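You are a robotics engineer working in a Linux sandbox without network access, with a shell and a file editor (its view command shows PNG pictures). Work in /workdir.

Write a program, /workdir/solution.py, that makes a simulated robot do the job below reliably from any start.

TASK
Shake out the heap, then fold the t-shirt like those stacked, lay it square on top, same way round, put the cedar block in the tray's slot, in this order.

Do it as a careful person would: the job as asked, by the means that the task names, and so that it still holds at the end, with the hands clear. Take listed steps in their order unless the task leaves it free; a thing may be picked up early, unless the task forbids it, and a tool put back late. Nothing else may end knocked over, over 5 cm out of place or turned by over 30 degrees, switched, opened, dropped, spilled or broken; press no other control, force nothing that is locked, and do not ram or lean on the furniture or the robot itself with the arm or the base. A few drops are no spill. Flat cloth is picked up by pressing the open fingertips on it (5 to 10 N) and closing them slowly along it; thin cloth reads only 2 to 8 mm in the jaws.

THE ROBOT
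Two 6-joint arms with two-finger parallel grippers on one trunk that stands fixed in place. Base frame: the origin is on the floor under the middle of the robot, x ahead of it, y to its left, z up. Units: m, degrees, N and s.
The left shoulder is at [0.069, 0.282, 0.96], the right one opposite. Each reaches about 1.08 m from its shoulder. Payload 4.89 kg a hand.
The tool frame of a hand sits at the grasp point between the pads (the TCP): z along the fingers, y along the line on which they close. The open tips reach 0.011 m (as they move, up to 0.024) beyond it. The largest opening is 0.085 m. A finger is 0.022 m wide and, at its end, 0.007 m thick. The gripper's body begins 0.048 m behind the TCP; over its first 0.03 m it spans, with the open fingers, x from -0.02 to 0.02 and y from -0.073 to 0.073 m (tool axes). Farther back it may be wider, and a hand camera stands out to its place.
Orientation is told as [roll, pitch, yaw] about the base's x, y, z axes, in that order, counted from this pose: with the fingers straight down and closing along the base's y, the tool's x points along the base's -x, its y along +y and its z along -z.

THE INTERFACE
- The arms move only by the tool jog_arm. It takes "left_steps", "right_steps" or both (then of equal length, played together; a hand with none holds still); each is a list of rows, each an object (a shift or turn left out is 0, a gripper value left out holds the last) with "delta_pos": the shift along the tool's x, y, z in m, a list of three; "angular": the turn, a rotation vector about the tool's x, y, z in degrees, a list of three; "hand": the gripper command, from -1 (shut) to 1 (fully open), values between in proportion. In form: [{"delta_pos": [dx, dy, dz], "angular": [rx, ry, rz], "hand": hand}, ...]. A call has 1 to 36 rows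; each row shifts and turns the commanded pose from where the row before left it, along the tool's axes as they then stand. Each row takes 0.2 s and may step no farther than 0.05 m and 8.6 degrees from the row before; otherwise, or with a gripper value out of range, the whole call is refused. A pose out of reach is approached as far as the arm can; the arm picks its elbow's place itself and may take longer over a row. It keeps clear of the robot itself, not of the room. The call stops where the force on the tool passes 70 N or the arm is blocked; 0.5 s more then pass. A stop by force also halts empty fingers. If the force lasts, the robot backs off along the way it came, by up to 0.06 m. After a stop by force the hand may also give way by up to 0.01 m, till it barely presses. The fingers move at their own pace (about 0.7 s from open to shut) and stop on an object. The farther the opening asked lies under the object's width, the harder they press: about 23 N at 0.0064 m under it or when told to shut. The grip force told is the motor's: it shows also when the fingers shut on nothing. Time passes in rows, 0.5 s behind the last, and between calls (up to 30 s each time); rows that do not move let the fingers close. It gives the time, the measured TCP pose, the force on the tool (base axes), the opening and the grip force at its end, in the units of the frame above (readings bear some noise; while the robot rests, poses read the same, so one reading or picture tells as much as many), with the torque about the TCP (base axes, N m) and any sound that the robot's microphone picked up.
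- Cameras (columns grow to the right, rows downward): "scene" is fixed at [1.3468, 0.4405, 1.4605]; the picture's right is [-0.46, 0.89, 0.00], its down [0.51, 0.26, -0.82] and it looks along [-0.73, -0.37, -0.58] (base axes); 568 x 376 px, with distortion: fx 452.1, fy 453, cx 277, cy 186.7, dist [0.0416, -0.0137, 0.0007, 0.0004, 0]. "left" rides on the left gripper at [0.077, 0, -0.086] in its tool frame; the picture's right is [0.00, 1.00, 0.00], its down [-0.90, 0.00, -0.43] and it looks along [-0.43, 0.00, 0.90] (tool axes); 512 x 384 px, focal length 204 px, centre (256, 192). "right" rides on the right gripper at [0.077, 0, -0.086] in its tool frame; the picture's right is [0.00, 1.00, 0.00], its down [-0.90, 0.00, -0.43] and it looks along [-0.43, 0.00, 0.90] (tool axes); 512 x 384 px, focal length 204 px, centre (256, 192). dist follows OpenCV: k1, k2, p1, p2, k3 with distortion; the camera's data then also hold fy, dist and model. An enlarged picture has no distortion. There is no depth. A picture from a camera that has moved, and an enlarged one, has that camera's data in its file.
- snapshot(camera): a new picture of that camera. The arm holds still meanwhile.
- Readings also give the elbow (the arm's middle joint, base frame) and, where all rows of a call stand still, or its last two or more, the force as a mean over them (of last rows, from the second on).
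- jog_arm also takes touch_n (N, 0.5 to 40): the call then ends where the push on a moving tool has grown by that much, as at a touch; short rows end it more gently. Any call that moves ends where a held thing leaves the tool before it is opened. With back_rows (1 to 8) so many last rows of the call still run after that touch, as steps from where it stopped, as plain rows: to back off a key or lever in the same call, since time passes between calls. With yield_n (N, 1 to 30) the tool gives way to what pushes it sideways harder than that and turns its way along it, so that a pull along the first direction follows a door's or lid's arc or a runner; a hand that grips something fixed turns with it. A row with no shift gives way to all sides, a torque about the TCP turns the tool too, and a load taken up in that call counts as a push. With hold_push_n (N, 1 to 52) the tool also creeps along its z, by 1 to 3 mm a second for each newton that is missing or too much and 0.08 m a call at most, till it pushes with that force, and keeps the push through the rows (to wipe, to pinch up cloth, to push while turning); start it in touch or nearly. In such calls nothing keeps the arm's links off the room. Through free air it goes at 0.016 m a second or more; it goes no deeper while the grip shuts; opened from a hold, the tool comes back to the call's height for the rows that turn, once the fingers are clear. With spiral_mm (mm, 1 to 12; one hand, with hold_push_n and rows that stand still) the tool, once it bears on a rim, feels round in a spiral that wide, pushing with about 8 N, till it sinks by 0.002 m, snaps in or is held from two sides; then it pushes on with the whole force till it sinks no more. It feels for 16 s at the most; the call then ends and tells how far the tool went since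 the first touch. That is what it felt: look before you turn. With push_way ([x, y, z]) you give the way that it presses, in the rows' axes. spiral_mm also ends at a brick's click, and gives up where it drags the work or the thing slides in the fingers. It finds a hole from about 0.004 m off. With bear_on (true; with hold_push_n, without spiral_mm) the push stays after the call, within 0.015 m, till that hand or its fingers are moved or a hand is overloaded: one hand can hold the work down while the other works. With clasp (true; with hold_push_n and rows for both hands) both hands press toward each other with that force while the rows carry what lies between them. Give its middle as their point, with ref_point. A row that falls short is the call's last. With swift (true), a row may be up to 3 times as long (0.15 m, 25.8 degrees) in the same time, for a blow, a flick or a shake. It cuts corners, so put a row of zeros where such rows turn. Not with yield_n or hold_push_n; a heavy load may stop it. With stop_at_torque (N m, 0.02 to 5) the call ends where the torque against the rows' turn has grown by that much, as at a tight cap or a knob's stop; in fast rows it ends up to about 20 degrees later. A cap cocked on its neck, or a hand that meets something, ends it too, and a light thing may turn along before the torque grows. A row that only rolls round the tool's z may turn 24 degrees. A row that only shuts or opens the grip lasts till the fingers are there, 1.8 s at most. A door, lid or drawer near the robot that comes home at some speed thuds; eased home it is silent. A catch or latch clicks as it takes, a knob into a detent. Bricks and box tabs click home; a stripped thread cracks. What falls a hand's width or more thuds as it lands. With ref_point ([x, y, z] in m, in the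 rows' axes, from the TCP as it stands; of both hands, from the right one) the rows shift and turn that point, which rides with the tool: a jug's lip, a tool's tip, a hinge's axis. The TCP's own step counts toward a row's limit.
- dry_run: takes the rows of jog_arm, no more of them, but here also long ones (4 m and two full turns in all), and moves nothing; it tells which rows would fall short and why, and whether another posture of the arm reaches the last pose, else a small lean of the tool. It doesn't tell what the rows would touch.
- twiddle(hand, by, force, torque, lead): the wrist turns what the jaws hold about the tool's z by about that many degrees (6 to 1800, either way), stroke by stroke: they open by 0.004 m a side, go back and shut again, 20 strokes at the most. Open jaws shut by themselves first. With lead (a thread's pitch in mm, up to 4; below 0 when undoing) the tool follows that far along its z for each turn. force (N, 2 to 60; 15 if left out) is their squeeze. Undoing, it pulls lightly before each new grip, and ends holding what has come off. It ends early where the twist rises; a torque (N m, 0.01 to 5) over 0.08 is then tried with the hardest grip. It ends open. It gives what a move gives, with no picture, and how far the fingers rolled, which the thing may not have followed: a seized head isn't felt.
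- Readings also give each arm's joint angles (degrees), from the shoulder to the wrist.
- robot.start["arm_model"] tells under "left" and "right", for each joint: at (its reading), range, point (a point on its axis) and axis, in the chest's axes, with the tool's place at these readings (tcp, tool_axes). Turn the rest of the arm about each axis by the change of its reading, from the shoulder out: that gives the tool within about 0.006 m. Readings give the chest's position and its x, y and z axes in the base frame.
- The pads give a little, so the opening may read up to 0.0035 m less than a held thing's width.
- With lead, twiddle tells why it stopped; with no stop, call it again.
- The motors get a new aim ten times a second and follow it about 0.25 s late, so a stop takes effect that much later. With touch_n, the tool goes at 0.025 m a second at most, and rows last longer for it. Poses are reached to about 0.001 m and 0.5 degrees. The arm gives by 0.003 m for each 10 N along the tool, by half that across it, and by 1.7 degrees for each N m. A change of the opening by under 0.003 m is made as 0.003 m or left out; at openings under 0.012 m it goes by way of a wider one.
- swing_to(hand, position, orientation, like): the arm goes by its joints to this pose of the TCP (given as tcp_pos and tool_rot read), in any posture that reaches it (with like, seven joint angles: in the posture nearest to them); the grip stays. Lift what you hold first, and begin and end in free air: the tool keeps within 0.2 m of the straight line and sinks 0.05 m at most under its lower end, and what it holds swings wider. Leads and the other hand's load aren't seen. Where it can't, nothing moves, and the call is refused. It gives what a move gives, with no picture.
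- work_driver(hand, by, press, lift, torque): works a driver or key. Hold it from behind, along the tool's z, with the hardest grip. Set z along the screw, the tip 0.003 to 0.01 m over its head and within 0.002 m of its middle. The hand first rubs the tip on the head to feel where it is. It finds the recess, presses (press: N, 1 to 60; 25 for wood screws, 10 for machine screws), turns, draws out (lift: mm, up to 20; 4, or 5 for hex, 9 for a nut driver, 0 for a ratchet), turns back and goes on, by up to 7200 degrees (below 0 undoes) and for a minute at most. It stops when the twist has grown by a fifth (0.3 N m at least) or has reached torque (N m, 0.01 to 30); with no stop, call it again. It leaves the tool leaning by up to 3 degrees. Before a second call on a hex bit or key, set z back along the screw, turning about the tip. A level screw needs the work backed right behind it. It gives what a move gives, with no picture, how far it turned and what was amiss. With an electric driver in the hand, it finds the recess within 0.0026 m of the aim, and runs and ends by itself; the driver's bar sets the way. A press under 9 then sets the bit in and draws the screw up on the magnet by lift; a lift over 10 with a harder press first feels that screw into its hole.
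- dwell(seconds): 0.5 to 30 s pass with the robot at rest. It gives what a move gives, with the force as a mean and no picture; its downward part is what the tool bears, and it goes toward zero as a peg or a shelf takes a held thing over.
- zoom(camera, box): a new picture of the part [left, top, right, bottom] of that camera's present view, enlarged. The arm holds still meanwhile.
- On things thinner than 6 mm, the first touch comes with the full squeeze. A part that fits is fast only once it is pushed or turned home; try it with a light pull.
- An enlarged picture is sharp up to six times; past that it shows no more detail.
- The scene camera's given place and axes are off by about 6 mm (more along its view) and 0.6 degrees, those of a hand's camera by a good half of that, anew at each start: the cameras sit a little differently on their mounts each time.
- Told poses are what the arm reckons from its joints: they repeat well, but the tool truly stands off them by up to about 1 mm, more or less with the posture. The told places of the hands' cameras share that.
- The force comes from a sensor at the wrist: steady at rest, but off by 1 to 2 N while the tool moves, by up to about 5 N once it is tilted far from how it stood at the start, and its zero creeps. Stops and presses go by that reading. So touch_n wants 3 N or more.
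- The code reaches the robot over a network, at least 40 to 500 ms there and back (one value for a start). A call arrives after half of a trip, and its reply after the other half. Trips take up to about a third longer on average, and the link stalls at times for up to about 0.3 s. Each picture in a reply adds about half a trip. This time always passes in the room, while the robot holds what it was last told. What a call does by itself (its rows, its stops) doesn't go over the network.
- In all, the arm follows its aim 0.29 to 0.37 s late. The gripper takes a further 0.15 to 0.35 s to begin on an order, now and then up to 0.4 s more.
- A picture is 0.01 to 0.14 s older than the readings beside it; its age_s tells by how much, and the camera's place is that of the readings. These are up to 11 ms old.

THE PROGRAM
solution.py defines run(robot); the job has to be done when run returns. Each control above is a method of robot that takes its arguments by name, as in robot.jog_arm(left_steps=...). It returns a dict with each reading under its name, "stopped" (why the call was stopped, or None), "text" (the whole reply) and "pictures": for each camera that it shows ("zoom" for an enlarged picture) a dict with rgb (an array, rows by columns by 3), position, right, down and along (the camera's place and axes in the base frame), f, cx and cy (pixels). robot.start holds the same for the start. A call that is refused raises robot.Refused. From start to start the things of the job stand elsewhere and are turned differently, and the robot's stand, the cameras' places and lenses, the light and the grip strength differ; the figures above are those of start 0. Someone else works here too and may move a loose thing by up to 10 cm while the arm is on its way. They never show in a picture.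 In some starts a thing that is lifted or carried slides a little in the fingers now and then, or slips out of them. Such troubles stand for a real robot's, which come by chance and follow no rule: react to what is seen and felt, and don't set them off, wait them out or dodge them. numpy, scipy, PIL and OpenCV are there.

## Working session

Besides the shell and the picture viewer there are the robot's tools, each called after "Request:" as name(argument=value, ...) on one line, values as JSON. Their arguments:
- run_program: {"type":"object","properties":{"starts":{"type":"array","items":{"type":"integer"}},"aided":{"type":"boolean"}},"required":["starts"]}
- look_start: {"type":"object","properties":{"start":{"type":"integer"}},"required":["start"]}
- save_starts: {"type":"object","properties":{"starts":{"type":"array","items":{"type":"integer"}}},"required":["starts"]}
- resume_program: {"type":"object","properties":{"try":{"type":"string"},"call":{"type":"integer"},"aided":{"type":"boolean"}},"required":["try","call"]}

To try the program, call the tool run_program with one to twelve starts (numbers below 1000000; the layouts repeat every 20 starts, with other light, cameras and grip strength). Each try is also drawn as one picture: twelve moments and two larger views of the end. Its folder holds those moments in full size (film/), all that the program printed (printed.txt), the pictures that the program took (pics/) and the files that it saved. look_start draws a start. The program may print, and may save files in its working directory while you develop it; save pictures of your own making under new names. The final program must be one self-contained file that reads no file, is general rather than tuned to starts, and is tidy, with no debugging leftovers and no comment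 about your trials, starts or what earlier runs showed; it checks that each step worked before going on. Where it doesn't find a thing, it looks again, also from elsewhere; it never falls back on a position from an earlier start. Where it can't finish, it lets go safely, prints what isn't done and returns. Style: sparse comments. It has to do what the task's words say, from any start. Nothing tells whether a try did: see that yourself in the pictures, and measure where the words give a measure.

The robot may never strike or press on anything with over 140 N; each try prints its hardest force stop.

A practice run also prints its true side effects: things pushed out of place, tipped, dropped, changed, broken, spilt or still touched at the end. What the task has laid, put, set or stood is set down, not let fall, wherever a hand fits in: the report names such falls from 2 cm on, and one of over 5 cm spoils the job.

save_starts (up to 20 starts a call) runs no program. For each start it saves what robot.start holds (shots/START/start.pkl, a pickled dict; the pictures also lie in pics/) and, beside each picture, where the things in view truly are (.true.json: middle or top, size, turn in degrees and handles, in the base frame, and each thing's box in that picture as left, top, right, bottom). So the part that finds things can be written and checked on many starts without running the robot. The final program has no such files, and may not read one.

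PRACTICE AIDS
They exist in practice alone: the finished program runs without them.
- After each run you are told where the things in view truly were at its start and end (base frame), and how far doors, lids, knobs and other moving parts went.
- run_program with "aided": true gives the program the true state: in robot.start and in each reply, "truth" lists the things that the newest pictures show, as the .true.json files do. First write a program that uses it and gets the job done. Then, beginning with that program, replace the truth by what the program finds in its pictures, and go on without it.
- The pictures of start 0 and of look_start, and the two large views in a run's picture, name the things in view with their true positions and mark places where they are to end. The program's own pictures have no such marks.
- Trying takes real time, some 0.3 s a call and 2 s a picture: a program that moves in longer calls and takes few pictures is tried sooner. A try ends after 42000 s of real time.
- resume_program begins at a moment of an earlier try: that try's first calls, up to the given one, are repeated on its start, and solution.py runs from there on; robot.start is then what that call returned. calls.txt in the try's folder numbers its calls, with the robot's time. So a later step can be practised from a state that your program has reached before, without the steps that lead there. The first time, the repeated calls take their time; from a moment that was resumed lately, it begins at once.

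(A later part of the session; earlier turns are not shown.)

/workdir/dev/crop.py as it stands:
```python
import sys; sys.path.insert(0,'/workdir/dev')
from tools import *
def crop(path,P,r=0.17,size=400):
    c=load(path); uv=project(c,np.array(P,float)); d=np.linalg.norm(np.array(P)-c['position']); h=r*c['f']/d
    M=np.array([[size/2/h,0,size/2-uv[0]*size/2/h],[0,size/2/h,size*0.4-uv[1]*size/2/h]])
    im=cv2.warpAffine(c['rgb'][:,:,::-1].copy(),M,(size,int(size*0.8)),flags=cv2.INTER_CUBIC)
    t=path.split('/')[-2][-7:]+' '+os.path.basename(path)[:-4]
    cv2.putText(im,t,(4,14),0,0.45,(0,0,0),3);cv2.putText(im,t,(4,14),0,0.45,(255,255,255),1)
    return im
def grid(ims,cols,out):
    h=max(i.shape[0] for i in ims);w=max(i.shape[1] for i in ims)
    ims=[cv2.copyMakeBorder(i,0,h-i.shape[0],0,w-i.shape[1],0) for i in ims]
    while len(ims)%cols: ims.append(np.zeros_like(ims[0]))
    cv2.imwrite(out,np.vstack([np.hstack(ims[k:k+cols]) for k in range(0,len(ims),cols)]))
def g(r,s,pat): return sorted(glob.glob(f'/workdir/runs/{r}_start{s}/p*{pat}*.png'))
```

```bash
cd /workdir/dev; cat core.py; cat t26.py; cat build.sh; cat devlog.py
```

```text
import itertools
import math

import cv2
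import numpy as np
from scipy import ndimage
from scipy.spatial.transform import Rotation

HANDS = ('left', 'right')
SIDE = {'left': 1.0, 'right': -1.0}
OTHER = {'left': 'right', 'right': 'left'}
DOWN = np.diag([-1.0, 1.0, -1.0])
MAX_GAP = 0.085
UP = np.array([0.0, 0.0, 1.0])
SLOT, WALL = np.array([0.228, 0.068]), 0.006
BLOCK = np.array([0.07, 0.032, 0.02])


class Trouble(Exception):
    """A step did not come off."""


class Missed(Trouble):
    """A grip did not take hold; nothing has been moved."""


class Lost(Trouble):
    """A thing is nowhere to be seen."""


def vec(*v):
    return np.array(v, float)


def unit(v):
    v = np.asarray(v, float)
    return v / (np.linalg.norm(v) + 1e-12)


def at(xy, z):
    return vec(xy[0], xy[1], z)


def axes(turn):
    """Columns: the x and y axes of a frame on the table that is turned by so many degrees."""
    c, s = math.cos(math.radians(turn)), math.sin(math.radians(turn))
    return np.array([[c, -s], [s, c]])


def heading(v):
    return math.degrees(math.atan2(v[1], v[0]))


def rpy(roll=0.0, pitch=0.0, yaw=0.0):
    return Rotation.from_euler('xyz', [roll, pitch, yaw], degrees=True).as_matrix() @ DOWN


def aim(yaw=0.0, lean=0.0, roll=0.0):
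    """Fingers leaning from straight down towards the heading yaw; roll tips them along their closing line."""
    return rpy(roll, -lean, yaw)


def tip_length(gap):
    """How far the fingertips stand beyond the TCP at this opening."""
    return math.sqrt(0.0575 ** 2 - (gap / 2 - 0.0055) ** 2) - 0.033


def clip_pose(hand, tilt, lean):
    """Jaws closing along x like a clip on an edge; the hand leans outwards and its fingers tilt ahead."""
    return Rotation.from_euler('y', -tilt, degrees=True).as_matrix() @ aim(-90 * SIDE[hand], lean)


def joints(hand, position, R):
    """The shoulder, the elbow and the three wrist joints at this pose."""
    shoulder, wrist = vec(0.06, 0.42 * SIDE[hand], 0.96), position - 0.242 * R[:, 2]
    dx, dy, _ = wrist - shoulder
    swing = math.atan2(dy, dx) + SIDE[hand] * math.asin(0.127 / math.hypot(dx, dy))
    lateral = vec(-math.sin(swing), math.cos(swing), 0)
    second = wrist - 0.1 * unit(np.cross(R[:, 2], lateral))
    first = second + 0.127 * SIDE[hand] * lateral
    span, way = np.linalg.norm(first - shoulder), unit(first - shoulder)
    along = min(0.425, (0.425 ** 2 - 0.392 ** 2 + span ** 2) / (2 * span))
    elbow = shoulder + along * way + math.sqrt(0.425 ** 2 - along ** 2) * np.cross(way, lateral)
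    return [shoulder, elbow, first, second, wrist]


def reaches(hand, position, R):
    """Whether the arm gets to this pose with some bend left in its elbow."""
    shoulder, _, first, _, _ = joints(hand, position, R)
    return np.linalg.norm(first - shoulder) < 0.806


def bulk(hand, position, R):
    """Balls that cover the forearm and the hand, as rows of centre and radius."""
    line = joints(hand, position, R)[1:] + [position - 0.09 * R[:, 2]]
    links = np.vstack([np.linspace(a, b, n) for a, b, n in zip(line, line[1:], (9, 3, 3, 4))])
    parts = np.array([(0, 0, 0.01), (0, 0.03, -0.03), (0, -0.03, -0.03), (0, 0.04, -0.07), (0, -0.04, -0.07), (0.075, 0, -0.09)])
    return np.vstack([np.c_[links, np.full(len(links), 0.05)], np.c_[position + parts @ R.T, np.full(len(parts), 0.025)]])


def clearance(a, b):
    return (np.linalg.norm(a[..., None, :3] - b[..., None, :, :3], axis=-1) - a[..., None, 3] - b[..., None, :, 3]).min()


def tcp(tip, R):
    """The pose that puts the middle between the fingertips at this point."""
    return tip - 0.024 * R[:, 2], R


def postures(routes, yaws, least_lean=0, room=0.02):
    """For each hand a rotation near its yaw, leaning only about the closing line, with which the
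    fingertips can follow their route while the arms keep apart."""
    options = []
    for hand, route in routes.items():
        radial = heading(route[0][:2] - vec(0.06, 0.42 * SIDE[hand]))
        options.append([])
        for turn, lean in itertools.product(range(-75, 76, 15), range(least_lean or -35, 41, 5)):
            R = aim(yaws[hand] + turn, lean)
            if abs(yaws[hand] + turn - radial) < 168 and all(reaches(hand, *tcp(p, R)) for p in route):
                cost = abs(lean - least_lean) + 2 * max(0, abs(lean) - 30) + abs(turn) + turn ** 2 / 60
                options[-1].append((cost, R, np.array([bulk(hand, *tcp(p, R)) for p in route])))
    for choice in sorted(itertools.product(*options), key=lambda c: sum(option[0] for option in c)):
        if len(choice) == 1 or clearance(choice[0][2], choice[1][2]) > room:
            return {hand: option[1] for hand, option in zip(routes, choice)}
    raise Trouble('a point is out of reach')


def turn_between(a, b):
    return Rotation.from_matrix(a.T @ b).as_rotvec(degrees=True)


class Path:
    """Rows of poses and openings for both hands, played in as few calls as possible."""

    def __init__(self, bot, swift=False):
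        self.bot, self.swift = bot, swift
        self.start = {h: (bot.pos(h), bot.rot(h), None) for h in HANDS}
        self.rows = []
        self.used = set()

    def end(self, hand):
        return (self.rows[-1] if self.rows else self.start)[hand]

    def to(self, goals, speed=0.24, gaps=None, rows=1, ease=False):
        """Straight move; goals maps a hand to (position, rotation), either of which may be None."""
        gaps = gaps or {}
        step = min(speed * 0.2, 0.145 if self.swift else 0.049)
        turn = min(25.0 if self.swift else 8.4, max(8.4, step * 170))
        peak = 1.5 if ease else 1.0
        legs = {}
        for h in HANDS:
            p, R, _ = self.end(h)
            q, Q = goals.get(h, (None, None))
            shift = np.zeros(3) if q is None else q - p
            w = np.zeros(3) if Q is None else turn_between(R, Q)
            legs[h] = (p, R, shift, w)
            rows = max(rows, math.ceil(peak * np.linalg.norm(shift) / step - 1e-6),
                       math.ceil(peak * np.linalg.norm(w) / turn - 1e-6))
        self.used |= set(goals) | set(gaps)
        for i in range(1, rows + 1):
            t = i / rows
            t = t * t * (3 - 2 * t) if ease else t
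            self.rows.append({h: (p + t * shift, R @ Rotation.from_rotvec(t * w, degrees=True).as_matrix(), gaps.get(h))
                              for h, (p, R, shift, w) in legs.items()})
        return self

    def room(self, first=0):
        """How near the arms come to each other from this row on."""
        return min(clearance(*(bulk(h, *row[h][:2]) for h in HANDS)) for row in self.rows[first:])

    def passes(self, first=0):
        """Whether the arms get past each other from this row on; where it is close, the robot is asked."""
        rows = self.rows[::-1 - len(self.rows) // 37][::-1]
        return self.room(first) > 0.05 or 'meet the other arm' not in self.bot.call('dry_run', **self.steps(self.start, rows))['text']

    def dodge(self, goals, **kw):
        """Move the hands together if the arms stay apart that way, else one after the other."""
        first, tried = len(self.rows), []
        singly = [{h: goal} for h, goal in goals.items()]
        for order in ([goals], singly, singly[::-1]):
            del self.rows[first:]
            for part in order:
                self.to(part, **kw)
            if self.room(first) > 0.012 and self.passes(first):
                return self
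            tried.append((self.room(first), self.rows[first:]))
        self.rows[first:] = max(tried, key=lambda t: t[0])[1]
        return self

    def by(self, shifts, **kw):
        return self.to({h: (self.end(h)[0] + d, None) for h, d in shifts.items()}, **kw)

    def wait(self, rows, gaps=None):
        return self.to({}, rows=rows, gaps=gaps)

    def steps(self, last, rows):
        """These rows as the robot takes them: each in the tool's axes of the one before."""
        steps = {h: [] for h in self.used or HANDS}
        for before, row in zip([last] + rows, rows):
            for h in steps:
                (p, R, _), (q, Q, gap) = before[h], row[h]
                step = {'delta_pos': (R.T @ (q - p)).tolist(), 'angular': turn_between(R, Q).tolist()}
                if gap is not None:
                    step['hand'] = float(np.clip(2 * gap / MAX_GAP - 1, -1, 1))
                steps[h].append(step)
        return {h + '_steps': s for h, s in steps.items()}

    def play(self, **options):
        """Tells whether the hands arrived."""
        if self.swift:
            options['swift'] = True
        for i in range(0, len(self.rows), 36):
            steps = self.steps(self.rows[i - 1] if i else self.start, self.rows[i:i + 36])
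            if self.bot.call('jog_arm', **steps, **options)['stopped']:
                return False
        return all(np.linalg.norm(self.bot.pos(h) - self.end(h)[0]) < 0.015 for h in self.used)


class Bot:
    def __init__(self, robot):
        self.robot = robot
        self.state = robot.start

    def call(self, name, **args):
        try:
            reply = getattr(self.robot, name)(**args)
        except self.robot.Refused as refusal:
            raise Trouble('a move was refused: %s' % refusal) from refusal
        if 'left_tcp_pos' in reply:
            self.state = reply
        return reply

    def pos(self, hand):
        return np.array(self.state[hand + '_tcp_pos'], float)

    def rot(self, hand):
        return rpy(*self.state[hand + '_tool_rot'])

    def gap(self, hand):
        return self.state[hand + '_finger_gap']

    def force(self, hand):
        return np.array(self.state[hand + '_force'], float)

    def picture(self, camera):
        return self.call('snapshot', camera=camera)['pictures'][camera]

    def path(self, swift=False):
        return Path(self, swift)
from harness import *
from crop import grid,g
fs=g('017',22,'look'); pics=[load(f) for f in fs]
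z=S.level_height(pics[:2],(0.62,-0.35),(0.92,0.35),np.arange(0.7,1.0,0.005)); print('table',z)
ims=[]
for pic in pics:
    plan=S.Plan(pic,z); e=S.table_edge(plan,(-0.2,0.4))
    near=plan.seen&(plan.xy[...,0]>e)&(plan.xy[...,0]<e+0.4)
    m=near&(np.linalg.norm(plan.tint,axis=-1)>0.3)
    print(e,[(t.middle,round(t.area,4),t.tint) for t in plan.patches(m,0.004)], 'pile tint',plan.tint[tuple(((vec(0.77,0.6)-plan.low)/plan.res).astype(int))])
    ims+=[pic['rgb'][:,:,::-1].copy(),cv2.resize(np.dstack([m*255,plan.seen*90,np.clip(np.linalg.norm(plan.tint,axis=-1)*400,0,255)]).astype(np.uint8)[::-1,::-1],(512,254))]
grid(ims,4,'/workdir/dev/a.png')
#!/bin/sh
cd /workdir; cat dev/core.py dev/devlog.py dev/see.py dev/job.py "$@" > solution.py; python3 -m py_compile solution.py && rm -rf __pycache__

import pickle, time, json, os, sys
CAP = 10500; T0 = time.monotonic()
class DevBot(Bot):
    def __init__(self, robot):
        super().__init__(robot)
        self.n = 0; self.k = 0; self.real = 0; self.f = open('log.txt', 'a'); self.truth = robot.start.get('truth')
    def log(self, *a):
        f = lambda x: np.round(x, 3).tolist() if isinstance(x, (np.ndarray, float, np.floating)) else tuple(map(f, x)) if isinstance(x, tuple) else x
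        print(*map(f, a), file=self.f); self.f.flush()
    def call(self, name, **args):
        t = time.time()
        if self.real > CAP: print('cap'); sys.stdout.flush(); os._exit(0)
        r = super().call(name, **args); self.n += 1; self.real += time.time() - t
        if r.get('truth'): self.truth = r['truth']
        if name == 'dry_run': self.log('#%d dry' % self.n, r['text'][:200].replace('\n', ' / '), [k for k in r if k not in ('text', 'stopped', 'pictures')][:3] if self.n < 25 else '')
        elif name not in ('snapshot', 'zoom'):
            s = self.state
            n = max(len(args.get('left_steps', [])), len(args.get('right_steps', [])))
            self.log('#%d %s n=%d t=%.1f real=%.0f' % (self.n, name, n, s['clock'], time.time() - t), (r.get('stopped') or '')[:60], {k: v for k, v in args.items() if 'steps' not in k} or '',
                     *['| %s %s %s F%s g%.4f' % (h[0], np.round(s[h + '_tcp_pos'], 3).tolist(), np.round(s[h + '_tool_rot']).astype(int).tolist(), s[h + '_force'], s[h + '_finger_gap']) for h in HANDS if h + '_steps' in args or name != 'jog_arm'])
            for line in r['text'].split('\n'):
                if line and not line.startswith(('left_', 'right_', 'clock', 'chest')) and 'joints allow' not in line and 'as much as was asked' not in line: self.log('     !', line[:200])
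            t = self.shirt()
            if t and r.get('truth') and t['own_corners'] != getattr(self, 'was', 0): self.was = t['own_corners']; self.log('     T', t['own_corners'], t['neck'], t['lies_open'], t['top_z'])
        return r
    def shirt(self):
        for t in self.truth or []:
            if 'lies_open' in t: return t
    def thing(self, name):
        for t in self.truth or []:
            if name in t['name']: return t
    def keep(self, pic, tag):
        self.k += 1
        name = 'p%02d_%s' % (self.k, tag)
        cv2.imwrite(name + '.png', pic['rgb'][:, :, ::-1])
        d = {k: (v.tolist() if isinstance(v, np.ndarray) else v) for k, v in pic.items() if k != 'rgb'}
        d['truth'] = self.shirt(); d['state'] = {k: v for k, v in self.state.items() if k.startswith(('left_', 'right_'))}
        json.dump(d, open(name + '.json', 'w'))
        self.log('   #%d pic' % self.n, name)
        return pic
    def picture(self, camera):
        return self.snap(camera, 'look')
    def snap(self, cam, tag):
        return self.keep(self.call('snapshot', camera=cam)['pictures'][cam], tag + '_' + cam)
    def zoom(self, cam, box, tag):
        return self.keep(self.call('zoom', camera=cam, box=box)['pictures']['zoom'], tag + '_z' + cam)

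def start_no(robot):
    xs = [1.3468, 1.322, 1.2621, 0.9779, 0.7984, 0.854, 1.6986, 1.2011, 1.3075, 1.0863, 0.8162, 0.7302, 1.3605, 0.8358, 1.1151, 1.2305, 0.7973, 1.0562, 1.1271, 1.3938]
    return int(np.argmin(np.abs(np.array(xs) - robot.start['pictures']['scene']['position'][0])))
```

```bash
cd /workdir/dev; sed -n 1,370p job.py
```

```text
def turned(R, yaw=0.0, tilt=0.0):
    """R tilted ahead and then turned about the vertical."""
    return Rotation.from_euler('yz', [-tilt, yaw], degrees=True).as_matrix() @ R


def blend(a, b, share):
    return a @ Rotation.from_rotvec(share * turn_between(a, b), degrees=True).as_matrix()


def facing(hand, way):
    """The heading of this direction, counted the way round that the hand's wrist prefers."""
    return (heading(way) + 90 * SIDE[hand] + 180) % 360 - 180 - 90 * SIDE[hand]


def both(value):
    return dict.fromkeys(HANDS, value)


def persist(step, *args):
    """Do a step, and up to twice more if its grip misses."""
    for _ in range(2):
        try:
            return step(*args)
        except Missed as miss:
            print('Gripping again:', miss)
    return step(*args)


class Job:
    def __init__(self, bot):
        self.bot, self.tee = bot, Tee()
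        self.table, self.edge, self.line = 0.85, 0.6, 0.05
        self.tint = self.pile_tint = self.pile = self.pile_top = self.pile_size = self.slot = self.tray_home = None

    # Looking

    def posts(self):
        return {'left': (vec(0.72, self.line + 0.07, self.table + 0.4), aim(-5, 5)),
                'right': (vec(0.6, self.line - 0.3, self.table + 0.33), aim(20, 10))}

    def aside(self, hand):
        return {hand: (vec(0.55, 0.35 * SIDE[hand], self.table + 0.33), aim())}

    def retire(self, path=None):
        if path or any(np.linalg.norm(self.bot.pos(h) - post[0]) > 0.02 for h, post in self.posts().items()):
            (path or self.bot.path(True)).dodge(self.posts(), speed=0.55, gaps=both(MAX_GAP)).play()

    def hover(self, hand, point, height, path=None):
        """A picture from above this point."""
        spot = vec(point[0] + 0.02, point[1], self.table + height)
        R = next((R for R in (aim(0, lean) for lean in range(0, 40, 5)) if reaches(hand, spot, R)), aim(0, 40))
        (path or self.bot.path(True)).to({hand: (spot, R)}, speed=0.5, gaps={hand: MAX_GAP}).play()
        return self.bot.picture(hand)

    def views(self):
        """Pictures of the table from one place after the other."""
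        self.retire()
        yield self.bot.picture('left')
        yield self.bot.picture('right')
        for hand in HANDS:
            yield self.hover(hand, vec(self.edge + 0.12, 0.35 * SIDE[hand]), 0.4)

    def cloth(self, pic, height=0.006):
        plan = Plan(pic, self.table + height)
        return next((patch for patch in plan.patches(plan.like(self.tint), 0.003) if patch.middle[0] > self.edge - 0.03), None)

    def look(self, height=0.006):
        for pic in self.views():
            patch = self.cloth(pic, height)
            if patch:
                self.retire()
                return patch
        raise Lost('the t-shirt is not in sight')

    def touch(self, hand, point, high, low):
        """The height at which the fingertips meet something, or None."""
        R = aim()
        self.bot.path(True).to({hand: tcp(at(point, high + 0.05), R)}, speed=0.5, gaps={hand: 0.02}) \
            .to({hand: tcp(at(point, high), R)}, speed=0.15).play()
        free = self.bot.path().to({hand: tcp(at(point, low), R)}, speed=0.025).play(touch_n=4)
        height = self.bot.pos(hand)[2] - tip_length(0.02)
        self.bot.path().by({hand: 0.08 * UP}).play()
        return None if free else height

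    def survey(self):
        """Find the table, the heap and the pile."""
        views = self.views()
        pics = [next(views), next(views)]
        self.table = level_height(pics, (0.62, -0.35), (0.92, 0.35), np.arange(0.7, 1.0, 0.005))
        for pic in itertools.chain(pics[:1], views):
            plan = Plan(pic, self.table)
            self.edge = table_edge(plan, (-0.2, 0.4))
            near = plan.seen & (plan.xy[..., 0] > self.edge) & (plan.xy[..., 0] < self.edge + 0.4)
            things = plan.patches(near & (np.linalg.norm(plan.tint, axis=-1) > 0.3), 0.012)
            if len(things) > 1:
                break
        else:
            raise Trouble('the heap and the pile are not both in sight')
        heap = min(things[:3], key=lambda t: abs(t.middle[1]))
        pile = next(t for t in things if t is not heap)
        self.tint, self.pile_tint = heap.tint, pile.tint
        bare = max((vec(self.edge + 0.05, y) for y in np.arange(0, 0.21, 0.05)), key=heap.outside)
        touched = self.touch('left', bare, self.table + 0.025, self.table - 0.025)
        if touched is None:
            raise Trouble('the table top was not felt')
        self.table, self.pile_top = touched, touched + 0.07
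        self.pile = (plan.eye[:2] + (pile.middle - plan.eye[:2]) * 0.87, 0.0)
        self.find_pile()
        touched = self.touch('left', self.pile[0], self.table + 0.12, self.table + 0.02)
        self.pile_top = touched + 0.001 if touched else self.pile_top
        self.find_pile()
        self.bot.log('survey', self.table, self.edge, self.tint, self.pile_tint, self.pile, self.pile_top, self.pile_size, self.slot)  # DEV

    def find_pile(self):
        for shift in ((0, -0.05), (0, -0.15), (-0.05, 0.08), (0, -0.25)):
            pic = self.hover('left', self.pile[0] + shift, 0.3)
            plan = Plan(pic, self.pile_top - 0.012)
            for patch in plan.patches(plan.like(self.pile_tint), 0.015):
                middle, size, turn = patch.box()
                rims = Plan(pic, self.table + 0.018, middle - 0.26, middle + 0.26, 0.001)
                centre, slot_turn, clearness = find_slot(rims, middle, turn, np.arange(-0.18, -0.125, 0.002))
                if clearness > 0.15:
                    self.pile, self.pile_size, self.slot = (middle, (turn + slot_turn) / 2), size + 0.012, (centre, slot_turn)
                    return
        raise Trouble('the pile and the tray are not in sight')

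    def find_slot(self):
        centre, turn = self.slot
        for shift in ((0, 0.02), (-0.06, -0.04), (0.06, 0.02)):
            rims = Plan(self.hover('left', centre + shift, 0.3), self.table + 0.018, centre - 0.26, centre + 0.26, 0.001)
            found, found_turn, clearness = find_slot(rims, centre + (shift[0], 0), turn, np.arange(-0.11, 0.11, 0.002))
            if clearness > 0.15:
                self.slot, self.pile = (found, found_turn), (self.pile[0] + found - centre, self.pile[1])
                return
        raise Trouble("the tray's slot is not in sight")

    # Taking hold of cloth

    def pinch(self, spots, gap=0.034, thickness=0.002, least_lean=0, onward=None, path=None, feel_from=0.0, least_gap=0.0):
        """spots: hand -> (where the jaws shall meet, the way from there to the outer finger or None, yaw).
        onward: hand -> points that the fingertips have to reach next."""
        bot = self.bot
        routes = {}
        for h, (point, out, _) in spots.items():
            first = at(point if out is None else point + gap / 2 * out, self.table)
            routes[h] = [first, first + (0.065 + feel_from) * UP] + (onward[h] if onward else [])
        path = path or bot.path(True)
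        begin, low, slide = len(path.rows), {}, {}
        for room in (0.02, 0.032, 0.044, 0.056):
            for h, R in postures(routes, {h: spot[2] for h, spot in spots.items()}, least_lean, room).items():
                (point, out, _), across = spots[h], unit(R[:2, 1])
                slide[h] = np.zeros(3) if out is None else at(-gap / 2 * across * np.sign(across @ out), 0)
                rise = thickness + 0.011 * abs(R[2, 0]) + 0.004
                low[h] = (at(point, self.table + rise) - slide[h] - tip_length(gap) * R[:, 2], R)
            del path.rows[begin:]
            path.dodge({h: (p + (0.055 + feel_from) * UP, R) for h, (p, R) in low.items()}, speed=0.55, gaps=dict.fromkeys(spots, gap))
            if path.wait(1).to({h: (p + feel_from * UP, R) for h, (p, R) in low.items()}, speed=0.15).passes(begin):
                break
        else:
            raise Trouble("the arms would be in each other's way")
        arrived = path.play()
        if arrived and feel_from:
            bot.path().to(low, speed=0.025).play(touch_n=5)
        if arrived:
            push = {h: bot.force(h)[2] for h in spots}
            path = bot.path().by({h: -np.clip(0.0003 * (8 - push[h]) + 0.004 * (push[h] < 3), -0.004, 0.0064) * UP for h in spots}).wait(1)
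            for k in range(5, -1, -1):
                path.by({h: slide[h] / 6 for h in spots}, gaps=dict.fromkeys(spots, gap * k / 6))
            path.wait(1, dict.fromkeys(spots, 0.0)).play()
        if not all(self.holds(h) and bot.gap(h) > least_gap for h in spots):
            path = bot.path()
            for k in (1, 2, 3):
                path.by({h: 0.003 * UP - slide[h] / 3 for h in spots}, gaps=dict.fromkeys(spots, gap * k / 3))
            path.wait(1, dict.fromkeys(spots, gap)).by(dict.fromkeys(spots, 0.09 * UP)).play()
            raise Missed('a hand got no good hold of the cloth')

    def holds(self, hand):
        return 0.001 < self.bot.gap(hand) < 0.02

    def carry(self, path, hands=HANDS, **options):
        arrived = path.play(**options)
        for h in hands:
            if not self.holds(h):
                raise Trouble('the %s hand has lost the cloth' % h)
        if not arrived and 'touch_n' not in options:
            raise Trouble('a move with the cloth fell short')

    def pinch_edges(self, patch, points, out, inset=0.027, **options):
        """Both hands clip an edge of the patch near these points."""
        self.pinch({h: (patch.edge(point, out) - inset * out, out, facing(h, points[OTHER[h]] - point))
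                    for h, point in points.items()}, **options)

    def grip_point(self, patch, tip):
        """A point a little inside this tip of the outline that lies on the bare table."""
        x, y = patch.points.T
        points = patch.points[(x > self.edge + 0.025) & (y < self.slot[0][1] - 0.07)]
        if not len(points):
            raise Trouble('the t-shirt does not lie on the table')
        cost = np.linalg.norm(points - patch.inward(tip, 0.02), axis=1) + 3 * np.maximum(patch.outside(points) + 0.006, 0)
        return points[cost.argmin()]

    def last_holder(self):
        """Raise the hands and open all but one that still holds cloth; gives that hand or None."""
        bot = self.bot
        hand = next(filter(self.holds, HANDS), None)
        path = bot.path().wait(2, {h: 0.05 for h in HANDS if h != hand})
        path.by({h: max(0.0, self.table + 0.2 - bot.pos(h)[2]) * UP for h in HANDS}).play()
        return hand

    def put_down(self):
        """Lower any cloth that is held onto the free part of the table."""
        hand = self.last_holder()
        if hand is None:
            return
        s, y = SIDE[hand], self.line - 0.07
        path = self.bot.path(True).to(self.aside(OTHER[hand]), speed=0.5)
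        path.to({hand: (vec(0.73, y, self.table + 0.48), aim(-30 * s, 60))}, speed=0.25).wait(2)
        path.to({hand: (vec(0.76, y, self.table + 0.08), aim(-45 * s, 20))}, speed=0.25).play()
        self.bot.path().wait(2, {hand: 0.06}).by({hand: 0.12 * UP}).play()

    # Shaking out

    def shake(self, path, hands):
        for stroke in (1, -1, 1, -1):
            path.by(dict.fromkeys(hands, stroke * vec(-0.055, 0, 0.12)), speed=0.7).wait(1)
        return path.wait(1)

    def pair(self, x, y, height, half, tilt, lean=10):
        return {h: tcp(vec(x, y + SIDE[h] * half, self.table + height), clip_pose(h, tilt, lean)) for h in HANDS}

    def span(self):
        tips = [self.bot.pos(h) + 0.024 * self.bot.rot(h)[:, 2] for h in HANDS]
        return np.linalg.norm(tips[0] - tips[1])

    def hang(self, drop, slack):
        """Lift the cloth by both hands, draw it taut and shake it; gives half the distance between the hands."""
        bot = self.bot
        path = bot.path(True).by(both(0.055 * UP))
        path.to(self.pair(0.79, self.line + 0.02, drop + 0.06, self.span() / 2 - 0.004, 45), speed=0.35)
        self.carry(self.shake(path, HANDS) if slack > 0.1 else path)
        self.bot.snap('scene', 'lifted')  # DEV
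        pull = min(slack, 0.225 - self.span() / 2)
        if pull > 0.003:
            self.carry(bot.path().by({h: vec(0, SIDE[h] * pull, 0) for h in HANDS}, speed=0.025), touch_n=3)
        self.carry(self.shake(bot.path(True).by({h: vec(0, -SIDE[h] * 0.005, 0) for h in HANDS}), HANDS))
        self.bot.snap('scene', 'hang')  # DEV
        return self.span() / 2

    def lay(self, drop, end, half):
        """Drag the hanging cloth flat towards the robot and let go of it at x = end."""
        wide = max(0.0, half - 0.12)
        path = self.bot.path(True).to(self.pair(self.edge + 0.425 - 0.7 * wide, self.line + wide, drop, half, 65), speed=0.3)
        self.carry(path.wait(1).to(self.pair(end, self.line, 0.022, half, 30), speed=0.28))
        path = self.bot.path(True).wait(1, both(0.04))
        self.retire(path.by(both(vec(-0.035, 0, 0.012)), speed=0.1).by(both(vec(-0.01, 0, 0.09))))

    def lay_ahead(self, drop, half, curl):
        """Draw the hanging shirt onto the table over its edge, and let go when its lower end has come up.
        curl: how much of the hem is rolled up in the jaws and has to be wiped open."""
        path, y = self.bot.path(True), self.line + 0.005
        path.to(self.pair(self.edge - 0.06, y, drop + 0.04, half, 25, 15), speed=0.35, ease=True).wait(1)
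        path.to(self.pair(self.edge - 0.04, y, drop, half, 25, 15), speed=0.2)
        self.carry(path.to(self.pair(self.edge + drop + 0.002 - 0.8 * curl, y, 0.016, half, 25, 20), speed=0.28))
        self.bot.snap('scene', 'ahead')  # DEV
        path = self.bot.path(True).wait(1, both(0.03)).by(both(vec(0.02, 0, 0.004)), speed=0.08)
        self.retire(path.by(both(vec(curl, 0, 0)), speed=0.08).by(both(vec(-0.015, 0, 0.055))))

    def trail(self, hand):
        """Shake the cloth that one hand holds and lay it out in a line across the table."""
        s = SIDE[hand]
        path = self.bot.path(True).by({hand: 0.06 * UP}).to(self.aside(OTHER[hand]), speed=0.5)
        path.to({hand: (vec(0.74, self.line, self.table + 0.44), aim(-25 * s, 60))}, speed=0.4)
        self.shake(path, [hand]).to({hand: (vec(0.73, self.line - 0.16 * s, self.table + 0.45), aim(-35 * s, 65))}, speed=0.3)
        path.to({hand: (vec(0.76, self.line + 0.02 * s, self.table + 0.24), aim(-40 * s, 40))}, speed=0.3)
        self.carry(path.to({hand: (vec(0.78, self.line + 0.23 * s, self.table + 0.06), clip_pose(hand, 0, 20))}, speed=0.3), [hand])

    def spread_by_ends(self, patch, ends):
        ends = dict(zip(HANDS, sorted(ends, key=lambda p: -p[1])))
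        spots = {h: (self.grip_point(patch, ends[h]), None, facing(h, ends[OTHER[h]] - ends[h])) for h in HANDS}
        self.pinch(spots, gap=0.045, thickness=0.004, least_lean=15)
        self.lay(0.3, self.edge + 0.05, self.hang(0.33, 0.15))

    def spread_by_lowest(self, hand):
        """Hang the shirt from this hand and take what hung lowest with the other, till two far corners are held."""
        bot = self.bot
        for k in range(3):
            take = OTHER[hand]
            self.trail(hand)
            patch = self.cloth(self.hover(take, vec(self.edge + 0.1, self.line + 0.12 * SIDE[take]), 0.36))
            if patch is None:
                raise Trouble('the t-shirt is not in sight')
            reach = patch.rim - bot.pos(hand)[:2]
            tip = patch.rim[np.argmax(np.linalg.norm(reach, axis=1) * (reach[:, 1] * SIDE[take] > 0))]
            self.pinch({take: (self.grip_point(patch, tip), None, facing(take, bot.pos(hand)[:2] - tip))}, gap=0.04, least_lean=15)
            if self.span() > 0.37 or k == 2:
                break
            bot.path().wait(2, {hand: MAX_GAP}).by({hand: 0.1 * UP}).play()
            hand = take
        self.lay(0.3, self.edge + 0.05, self.hang(0.33, 0.08))

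    def spread_by_one_end(self, patch, which):
        point = self.grip_point(patch, sorted(patch.ends(), key=lambda p: abs(p[0] - 0.76))[which])
        hand = 'left' if point[1] > self.line else 'right'
        path = self.bot.path(True).to(self.aside(OTHER[hand]), speed=0.5)
        self.pinch({hand: (point, None, -30 * SIDE[hand])}, gap=0.045, thickness=0.004, path=path)
        self.spread_by_lowest(hand)

    def take_edge(self, lie, own, down):
        """Clip the hem or the shoulders; tells whether that edge was the far one."""
        out = unit(lie.place((own[0, 0] + 0.01 * down, 0)) - lie.place((own[0, 0] - 0.01 * down, 0)))
        left, right = sorted(lie.place(own), key=lambda p: -p[1])
        self.pinch_edges(lie.patch, {'left': left, 'right': right}, out)
        return out[0] * (left - right)[1] > out[1] * (left - right)[0]

    def spread_by_hem(self, lie):
        """Lift the shirt by its hem and lay it face down with its collar towards the robot."""
        far = self.take_edge(lie, Tee.HEM - (0, 0.02) * np.sign(Tee.HEM), 1)
        turn_round = lie.front_up(self.tint) == far
        if turn_round:
            self.change_hands('left' if far else 'right')
        self.lay_ahead(0.365, self.hang(0.365, 0.02), 0.02 if turn_round == far else 0.0)

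    def spread_by_shoulders(self, lie):
        self.take_edge(lie, Tee.SHOULDERS, -1)
        self.lay(0.335, self.edge + 0.06, self.hang(0.345, 0.02))

    def change_hands(self, far):
        """Put the two grips down one behind the other and take them up again the other way round."""
        bot, half = self.bot, self.span() / 2 - 0.003

        def tips(share, shift, height):
            across = axes(-90 * SIDE[far] * share)[:, 1]
            return {h: at((self.edge + 0.185, self.line + shift) + SIDE[h] * half * across, self.table + height) for h in HANDS}

        last = postures({h: [tips(1, -0.09, 0.02)[h], tips(1, -0.115, 0.08)[h]] for h in HANDS},
                        {h: -90 * SIDE[h] - 90 * SIDE[far] for h in HANDS})
        path = bot.path(True).by(both(0.055 * UP))
        for share, shift, height in ((0.33, 0.07, 0.27), (0.67, 0.01, 0.16), (1, -0.09, 0.02)):
            path.to({h: tcp(tip, turned(turned(last[h], 90 * SIDE[far] * (1 - share)), tilt=45 * (1 - share)))
                     for h, tip in tips(share, shift, height).items()}, speed=0.3)
        self.carry(path)
        points = {OTHER[h]: bot.pos(h)[:2] + 0.024 * bot.rot(h)[:2, 2] for h in HANDS}
        path = bot.path(True).wait(1, both(0.04)).by(both(vec(0, -0.025, 0.005)), speed=0.1).by(both(0.055 * UP))
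        apart = {h: (vec(0.76, self.line - 0.05 + SIDE[h] * 0.17, self.table + 0.25), clip_pose(h, 15, 0)) for h in HANDS}
        self.retire(path.dodge(apart, speed=0.5))
        patch = self.look()
        self.pinch_edges(patch, points, vec(0, -1), inset=0.021, path=bot.path(True).to(apart, speed=0.55))

    def ready_to_fold(self, lie):
        if not (lie.misfit < 0.011 and lie.frame[0, 0] > 0.98 and lie.unfolded(Tee.COLLAR, Tee.SHOULDERS, Tee.SIDES, Tee.FLANKS)):
            return False
        low, high = lie.patch.extent(np.eye(2))
        return (lie.front_up(self.tint) is False and low[0] > self.edge - 0.015 and high[0] < self.edge + 0.425
                and abs(lie.patch.middle[1] - self.line) < 0.04)

    def shake_out(self, fresh):
        """Spread the shirt again and again, till it lies flat and face down with its collar towards the robot."""
        hand, troubles = None, 0
        for _ in range(14):
            try:
                if hand:
                    self.spread_by_lowest(hand)
                else:
                    self.clear_block()
                    lie = self.tee.fit(self.look())
                    self.bot.zoom('left', [106, 40, 406, 265], 'state')  # DEV
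                    self.bot.log('STATE misfit', lie.misfit * 1000, 'area', lie.patch.area, 'flat', lie.flat, 'origin', lie.origin, 'd', lie.frame[:, 0], 'front', lie.front_up(self.tint), 'sh', lie.free(Tee.SHOULDERS), 'hem', lie.free(Tee.HEM), 'off', vec(*[lie.off(x) for x in (Tee.COLLAR, Tee.HEM, Tee.SIDES, Tee.CUFFS)]), self.ready_to_fold(lie))  # DEV
                    if self.ready_to_fold(lie):
```

```bash
cd /workdir/dev; sed -n 371,730p job.py
```

```text
                        return lie
                    if troubles < 2 and lie.free(Tee.HEM):
                        self.spread_by_hem(lie)
                    elif troubles < 2 and lie.free(Tee.SHOULDERS):
                        self.spread_by_shoulders(lie)
                    elif troubles < 2 and fresh:
                        self.spread_by_ends(lie.patch, lie.patch.ends())
                    elif not troubles and math.dist(*lie.patch.ends()) > 0.42:
                        self.spread_by_ends(lie.patch, lie.patch.other_ends())
                    else:
                        self.spread_by_one_end(lie.patch, troubles % 2)
                hand, troubles, fresh = None, 0, False
            except Lost:
                raise
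            except Trouble as trouble:
                print('Spreading the t-shirt again:', trouble)
                self.bot.log('TROUBLE', trouble)  # DEV
                hand, troubles = self.last_holder(), troubles + 1
                if hand and troubles > 2:
                    self.put_down()
                    hand = None
        raise Trouble('the t-shirt would not lie flat')

    # Folding

    def arc(self, point, radius, way, height, share):
        angle = share * math.pi
        return at(point + radius * (1 - math.cos(angle)) * way, self.table + 0.003 + 0.85 * radius * math.sin(angle) + height * share)

    def fold_over(self, flaps, way, finish, **options):
        """flaps: hand -> (point, its distance from the fold, height at the end, yaw). Turns the flap over;
        finish gives a hand's last rotation from its first."""
        bot = self.bot
        self.pinch({h: (flap[0], -way, flap[3]) for h, flap in flaps.items()}, **options)
        start = {h: bot.rot(h) for h in HANDS}
        path = bot.path()
        for share in np.linspace(0, 1, 10)[1:]:
            path.to({h: tcp(self.arc(point, radius, way, height, share), blend(start[h], finish(h, start[h]), share))
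                     for h, (point, radius, height, _) in flaps.items()}, speed=0.17)
        path.play()
        self.bot.snap('scene', 'over')  # DEV

    def let_go(self, hands, way):
        """A path that opens these hands, wipes the edge that they held flat and lifts them."""
        path = self.bot.path(True)
        for gap in (0.015, 0.03):
            path.by({h: at(0.008 * way, 0.006 * abs(self.bot.rot(h)[2, 1])) for h in hands}, gaps=dict.fromkeys(hands, gap))
        path.wait(1, dict.fromkeys(hands, 0.03)).by(dict.fromkeys(hands, at(0.025 * way, 0.004)), speed=0.08)
        return path.by(dict.fromkeys(hands, vec(-0.025, 0, 0.05)))

    def overhang(self, lie, patch, hand, stations):
        """How far the shirt reaches beyond the pile's width on this hand's side, at these distances from the collar."""
        down, across = lie.own(patch.points).T
        return vec(*(np.max(SIDE[hand] * across[np.abs(down - d) < 0.012], initial=0) for d in stations)) - self.pile_size[1] / 2

    def fold_side(self, lie, hand, underlay, taper):
        """This hand takes the hem corner on its own side, the other one the sleeve. The first lets go
        and watches the fold while the second draws it in to the pile's width."""
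        patch, along, out = self.look(), lie.frame[:, 0], SIDE[hand] * lie.frame[:, 1]
        half, own = self.pile_size[1] / 2, lie.own(patch.points)
        length = (patch.edge(lie.origin + Tee.LENGTH * along + 0.11 * out, along, 0.05) - lie.origin) @ along
        sleeve = own[(SIDE[hand] * own[:, 1] > Tee.HALF + 0.01) & (own[:, 0] < 0.2), 0]
        sleeve = np.clip(sleeve.mean() if len(sleeve) else 0, 0.095, 0.12)
        flaps = {}
        for h, down, inset, width, height in ((hand, min(length - 0.028, 0.98 - lie.origin[0]), 0.024, half - taper, 0.015),
                                              (OTHER[hand], sleeve, 0.03, half - 0.003, 0.02 + underlay)):
            spine = lie.origin + down * along
            point = patch.edge(spine + 0.16 * out, out, 0.08) - inset * out
            flaps[h] = (point, (point - spine) @ out - (width + 0.005), height, heading(along))
        onward = {h: [self.arc(point, radius, -out, height, share) for share in (0.3, 0.6, 1.0)]
                  + [at(point - (2 * radius + 0.04) * out, self.table + 0.025)] for h, (point, radius, height, _) in flaps.items()}
        roll = Rotation.from_rotvec(SIDE[hand] * 45 * at(along, 0), degrees=True).as_matrix()
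        self.fold_over(flaps, -out, lambda h, R: R if h == hand else roll @ R, gap=0.032, least_lean=15, onward=onward)
        pic = self.hover(hand, lie.origin + 0.02 * along + half * out, 0.28, self.let_go([hand], -out).by({hand: 0.06 * UP}))
        for most in (0.035, 0.028, 0.018):
            patch = self.cloth(pic, 0.012)
            over = self.overhang(lie, patch, hand, (0.06, 0.1, 0.14)) + 0.008 if patch else np.zeros(3)
            excess = (over.max() + over.mean()) / 2
            self.bot.log('FOLD held', hand, over - 0.008, excess)  # DEV
            if excess < 0.004 or not self.holds(OTHER[hand]):
                break
            shift = np.clip(over[0] - over[2], 0, 0.012) * along - min(1.8 * excess, most) * out
            self.bot.path().by({OTHER[hand]: at(shift, 0)}, speed=0.1).play()
            pic = self.bot.picture(hand)
        self.retire(self.let_go([OTHER[hand]], -out))

    def fold_in_half(self, turn):
        patch, frame = self.look(), axes(turn)
        (top, _), (bottom, _) = patch.extent(frame)
        local = patch.points @ frame
        sides = np.percentile(local[local[:, 0] > bottom - 0.04, 1], [99, 1])
        fold = top + self.pile_size[0] - 0.005
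        flaps = {}
        for h in HANDS:
            across = sides.mean() + SIDE[h] * max(0.042, np.ptp(sides) / 2 - 0.027)
            point = patch.edge(frame @ (bottom, across), frame[:, 0]) - 0.027 * frame[:, 0]
            flaps[h] = (point, point @ frame[:, 0] - fold, 0.034, turn - 75 * SIDE[h])
        self.fold_over(flaps, -frame[:, 0], lambda h, R: turned(clip_pose(h, 40, 28), turn), gap=0.04, thickness=0.004, least_lean=25)
        self.retire(self.let_go(HANDS, -frame[:, 0]))

    def check_strip(self, lie):
        patch = self.look(0.01)
        sides = np.column_stack([self.overhang(lie, patch, h, (0.06, 0.1, 0.14, 0.19, 0.27, 0.34)) for h in HANDS])
        self.bot.log('FOLD sides', sides.T)  # DEV
        if sides.max() > 0.022 or sides.sum(1).max() > 0.02 or sides[:4].sum(1).mean() < -0.032 or sides.sum(1).min() < -0.065:
            raise Trouble('the side folds did not come out straight')

    def check_square(self, turn):
        patch = self.look(0.015)
        size = np.ptp(patch.extent(axes(turn)), axis=0)
        self.bot.log('FOLD cross', size, patch.area / size.prod(), turn)  # DEV
        if np.abs(size - self.pile_size).max() > 0.035 or patch.area < 0.8 * size.prod():
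            raise Trouble('the cross fold did not come out square')

    def fold(self, lie):
        """Fold the sides in and the hem up to the collar; gives the heading of the folded shirt."""
        turn = heading(lie.frame[:, 0])
        persist(self.fold_side, lie, 'left', 0.0, 0.022)
        self.look()  # DEV
        self.bot.zoom('left', [106, 50, 406, 275], 'fold1')  # DEV
        persist(self.fold_side, lie, 'right', 0.008, 0.017)
        self.check_strip(lie)
        self.bot.zoom('left', [106, 50, 406, 275], 'fold2')  # DEV
        persist(self.fold_in_half, turn)
        self.bot.zoom('left', [106, 50, 406, 275], 'fold3')  # DEV
        self.check_square(turn)
        return turn

    # Stacking

    def slide_tray(self, shift):
        """Take the slot's outer wall and slide the tray over the table."""
        bot, (centre, turn) = self.bot, self.slot
        grip, R = tcp(at(centre - (SLOT[1] + WALL) / 2 * axes(turn)[:, 1], self.table + 0.009), aim(turn))
        bot.path(True).to({'left': (grip + 0.13 * UP, R)}, speed=0.5, gaps={'left': 0.028}).wait(1).to({'left': (grip + 0.02 * UP, R)}).play()
        try:
            if bot.path().to({'left': (grip, R)}, speed=0.025).play(touch_n=6):
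                bot.path().wait(1, {'left': 0.0}).play()
                if bot.gap('left') > 0.003:
                    self.tray_home = centre if self.tray_home is None else self.tray_home
                    bot.path().by({'left': at(shift, 0)}, speed=0.1, ease=True).play()
                    moved = (bot.pos('left') - grip)[:2]
                    self.slot, self.pile = (centre + moved, turn), (self.pile[0] + moved, self.pile[1])
        finally:
            bot.path().wait(1, {'left': 0.022}).by({'left': 0.16 * UP}).play()

    def over_pile(self, middle, turn, ahead, height, half, tilt):
        return {h: tcp(at(middle + axes(turn) @ (ahead, SIDE[h] * half), self.pile_top + height),
                       turned(clip_pose(h, tilt, 25), turn)) for h in HANDS}

    def draw_tray_near(self):
        """Bring the pile within reach of both hands."""
        beside = self.look(0.015).rim[:, 1].max() + 0.02
        for _ in range(5):
            self.find_pile()
            (middle, turn), (centre, slot_turn) = self.pile, self.slot
            corners = centre + (SLOT / 2 + WALL) * np.array([(1, -1), (-1, -1)]) @ axes(slot_turn).T
            sideways = min(0.0, beside - corners[:, 1].min())
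            for back in np.arange(0, max(middle[0] - self.edge - 0.075, 0.001), 0.005):
                shift = vec(-back, sideways)
                if reaches('right', *self.over_pile(middle + shift, turn, self.pile_size[0] / 2 + 0.015, 0.19, 0.046, 62)['right']):
                    break
            self.bot.log('TRAY', shift, self.pile, self.slot)  # DEV
            if np.linalg.norm(shift) < 0.018:
                return
            self.slide_tray(shift)
        raise Trouble('the tray could not be drawn near')

    def return_tray(self):
        if self.tray_home is None:
            return
        for _ in range(5):
            self.find_slot()
            shift = self.tray_home - self.slot[0]
            if np.linalg.norm(shift) < 0.02:
                self.tray_home = None
                return
            self.slide_tray(shift)
        raise Trouble('the tray is not back in its place')

    def take_closed_edge(self, turn, depth):
        """Clip the folded shirt's closed edge through all its layers; gives the shirt's middle."""
        frame = axes(turn)
        for least_gap in (0.004, 0.004, 0.0, 0.0):
            patch = self.look(0.015)
            local = patch.points @ frame
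            middle = frame @ (patch.extent(frame)[:, 0].mean(), local[:, 1].mean())
            half = max(0.044, np.ptp(np.percentile(local[local[:, 0] > middle @ frame[:, 0] + 0.03, 1], [2, 98])) / 2 - 0.035)
            edges = [patch.edge(middle + frame @ (0.1, SIDE[h] * half), frame[:, 0]) for h in HANDS]
            ahead = (np.mean(edges, axis=0) - middle) @ frame[:, 0]
            spots = {h: (middle + frame @ (ahead - depth, SIDE[h] * half), frame[:, 0], turn - 90 * SIDE[h]) for h in HANDS}
            try:
                self.pinch(spots, gap=depth + 0.017, thickness=0.004, least_lean=25, least_gap=least_gap)
                return middle
            except Missed as miss:
                print('Gripping again:', miss)
        raise Trouble('the hands got no hold of the folded t-shirt')

    def stack(self, turn, depth=0.033):
        """Lift the shirt by its closed edge, so that it turns front up, and drag it flat onto the pile."""
        bot, middle = self.bot, self.take_closed_edge(turn, depth)
        half, reach = self.span() / 2, self.pile_size[0] / 2
        path = bot.path(True).by(both(vec(-0.03, 0, 0.08)), speed=0.25)
        path.to(self.over_pile(middle, turn, -0.03, 0.25, half, 40), speed=0.34)
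        path.to(self.over_pile(*self.pile, 0.03, 0.25, half, 55), speed=0.34, ease=True)
        path.to(self.over_pile(*self.pile, reach + 0.012, 0.218 - depth, half, 62), speed=0.2)
        self.carry(path.wait(1).to(self.over_pile(*self.pile, depth - 0.008 - reach, 0.022, half, 45), speed=0.25))
        self.bot.snap('scene', 'pilelaid')  # DEV
        back = at(-axes(self.pile[1])[:, 0], 0)
        path = bot.path(True).wait(1, both(0.04)).by(both((depth + 0.022) * back + 0.015 * UP), speed=0.08)
        self.retire(path.by(both(0.02 * back + 0.1 * UP)))

    def stack_fault(self):
        """How far the shirt on the pile is off, as a share of what is allowed."""
        (middle, turn), height = self.pile, self.pile_top + 0.012 - self.table
        right = self.look(height)
        above, left = (self.cloth(self.hover('left', middle + (0.02, aside), 0.3), height) for aside in (0.0, 0.26))
        self.bot.snap('scene', 'stacked')  # DEV
        if above is None or left is None:
            return math.inf
        frame = axes(turn)
        rim = (above.rim - middle) @ frame
        low, high = np.percentile(rim, [12, 88], axis=0)
        printed = (above.points[above.plan.share(self.tint)[above.mask] < 0.4] - middle) @ frame
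        if len(printed) < 40:
            return math.inf
        chest = np.median(printed, axis=0) - (rim[:, 0].max() - Tee.PRINT[0], (low[1] + high[1]) / 2)
        # Seen from aside, what hangs down the pile seems to stick out.
        hanging = vec((left.rim - middle).dot(frame[:, 1]).max(), (middle - right.rim).dot(frame[:, 1]).max()) - self.pile_size[1] / 2
        faults = (np.abs(np.r_[low, high] - np.r_[-self.pile_size, self.pile_size] / 2).max() / 0.025,
                  np.abs(high - low - self.pile_size).max() / 0.025,
                  np.maximum(low - rim, rim - high).max() / 0.017,
                  np.abs(chest / (0.04, 0.02)).max(),
                  hanging.max() / 0.04)
        self.bot.log('STACKED', low, high, rim.min(0), rim.max(0), chest, hanging, vec(*faults), self.pile, self.pile_size)  # DEV
        return max(faults)

    def clear_tray(self):
        """Put the shirt back on the table if a hand holds it or it lies on the tray, and the tray in its place."""
        self.put_down()
        for _ in range(3 if self.tray_home is not None else 0):
            if self.look().rim[:, 1].max() < self.slot[0][1] - SLOT[1] / 2:
                break
            patch = self.cloth(self.hover('left', self.slot[0] + (0, 0.1), 0.38), self.pile_top - self.table)
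            if patch:
                persist(lambda: self.pinch({'left': (patch.deepest(), None, 0.0)}, gap=0.05, feel_from=self.pile_top + 0.05 - self.table))
                self.put_down()
        self.retire()
        self.return_tray()

    def do_shirt(self):
        for attempt, leeway in enumerate((1.0, 1.0, 1.2, 1.6)):
            try:
                turn = self.fold(self.shake_out(fresh=attempt == 0))
                self.draw_tray_near()
                self.stack(turn)
                fault = self.stack_fault()
                if fault < leeway:
                    return
                raise Trouble('it does not lie neatly on the pile')
            except Lost:
                raise
            except Trouble as trouble:
                print('Starting over with the t-shirt:', trouble)
                self.bot.log('TROUBLE', trouble)  # DEV
                self.clear_tray()
        raise Trouble('the t-shirt could not be folded and stacked neatly')

    # The block

    def locate_block(self, hand, near):
        found = find_block(Plan(self.hover(hand, near, 0.22), self.table + BLOCK[2] - 0.003))
        return found if found and np.linalg.norm(found[0] - near) < 0.2 else None

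    def search_block(self):
        for pic in self.views():
            found = find_block(Plan(pic, self.table + BLOCK[2] - 0.005))
            if found:
                return found[0]
        raise Trouble('the cedar block is not in sight')

    def in_slot(self, middle, turn):
        centre, slot_turn = self.slot
        corners = middle + (BLOCK[:2] / 2 * np.array([(1, 1), (1, -1), (-1, 1), (-1, -1)])) @ axes(turn).T
        return (np.abs((corners - centre) @ axes(slot_turn)) < SLOT / 2 + 0.002).all()

    def move_block(self, hand, middle, turn, target, target_turn):
        """The left hand takes the block by its ends, to keep clear of the pile; the right one by its sides."""
        bot = self.bot
        offset, width = (90, BLOCK[0]) if hand == 'left' else (0, BLOCK[1])
        gap, turn = min(MAX_GAP, width + 0.03), (turn + 90) % 180 - 90
        R = postures({hand: [at(middle, self.table + z) for z in (0, 0.1)]}, {hand: turn + offset})[hand]
        grip = at(middle, self.table + 0.005) - tip_length(width) * R[:, 2]
        path = bot.path(True).dodge({hand: (grip + 0.1 * UP, R), **self.aside(OTHER[hand])}, speed=0.4, gaps={hand: gap})
        path.wait(1).to({hand: (grip + 0.025 * UP, R)}).play()
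        bot.path().to({hand: (grip, R)}, speed=0.025).play(touch_n=5)
        bot.path().wait(1, {hand: width - 0.02}).play()
        if width - 0.016 < bot.gap(hand) < width + 0.008:
            R = turned(R, target_turn - turn)
            down = at(target, self.table + 0.002) - tip_length(width) * R[:, 2]
            path = bot.path().by({hand: 0.032 * UP}, speed=0.15)
            if path.to({hand: (at(down, path.end(hand)[0][2]), R)}, speed=0.2, ease=True).play():
                bot.path().to({hand: (down, R)}, speed=0.025).play(touch_n=3.5)
        bot.path().wait(1, {hand: gap}).by({hand: 0.14 * UP}).play()

    def clear_block(self):
        """Move the block aside if it lies where the shirt is to be spread."""
        found = find_block(Plan(next(self.views()), self.table + BLOCK[2] - 0.005))
        if found and -0.255 < found[0][1] - self.line < 0:
            self.bot.path(True).to(self.aside('left'), speed=0.5).play()
            found = self.locate_block('right', found[0])
            if found:
                self.move_block('right', *found, vec(self.edge + 0.12, self.line - 0.32), 0.0)

    def place_block(self):
        for _ in range(9):
            middle = self.search_block()
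            hand = 'left' if reaches('left', at(middle, self.table + 0.13), aim()) else 'right'
            if hand == 'left':
                self.find_slot()
            found = self.locate_block(hand, middle)
            if found is None:
                continue
            if self.in_slot(*found):
                return
            self.move_block(hand, *found, *(self.slot if hand == 'left' else (vec(self.edge + 0.14, self.line), 0.0)))
        raise Trouble('the cedar block would not go into the slot')

    def give_up(self):
        """Let go of what is held and leave the tray where it stood."""
        try:
            self.put_down()
            self.retire()
            self.return_tray()
            self.retire()
        except Trouble as trouble:
            print('Could not tidy up:', trouble)


def run(robot):
    job = Job(Bot(robot))
    job = Job(DevBot(robot))  # DEV
    steps = [('looking over the table', job.survey),
             ('shaking out, folding and stacking the t-shirt', job.do_shirt),
             ('sliding the tray back', job.return_tray),
             ('putting the cedar block in the slot', job.place_block),
             ('taking the hands away', job.retire)]
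    for k, (_, step) in enumerate(steps):
        try:
            step()
        except Exception as trouble:
            job.give_up()
            print('Stopped, as %s. Not done: %s.' % (trouble, '; '.join(name for name, _ in steps[k:])))
            return
    print('Done: the t-shirt is on the pile and the cedar block in the slot.')
```

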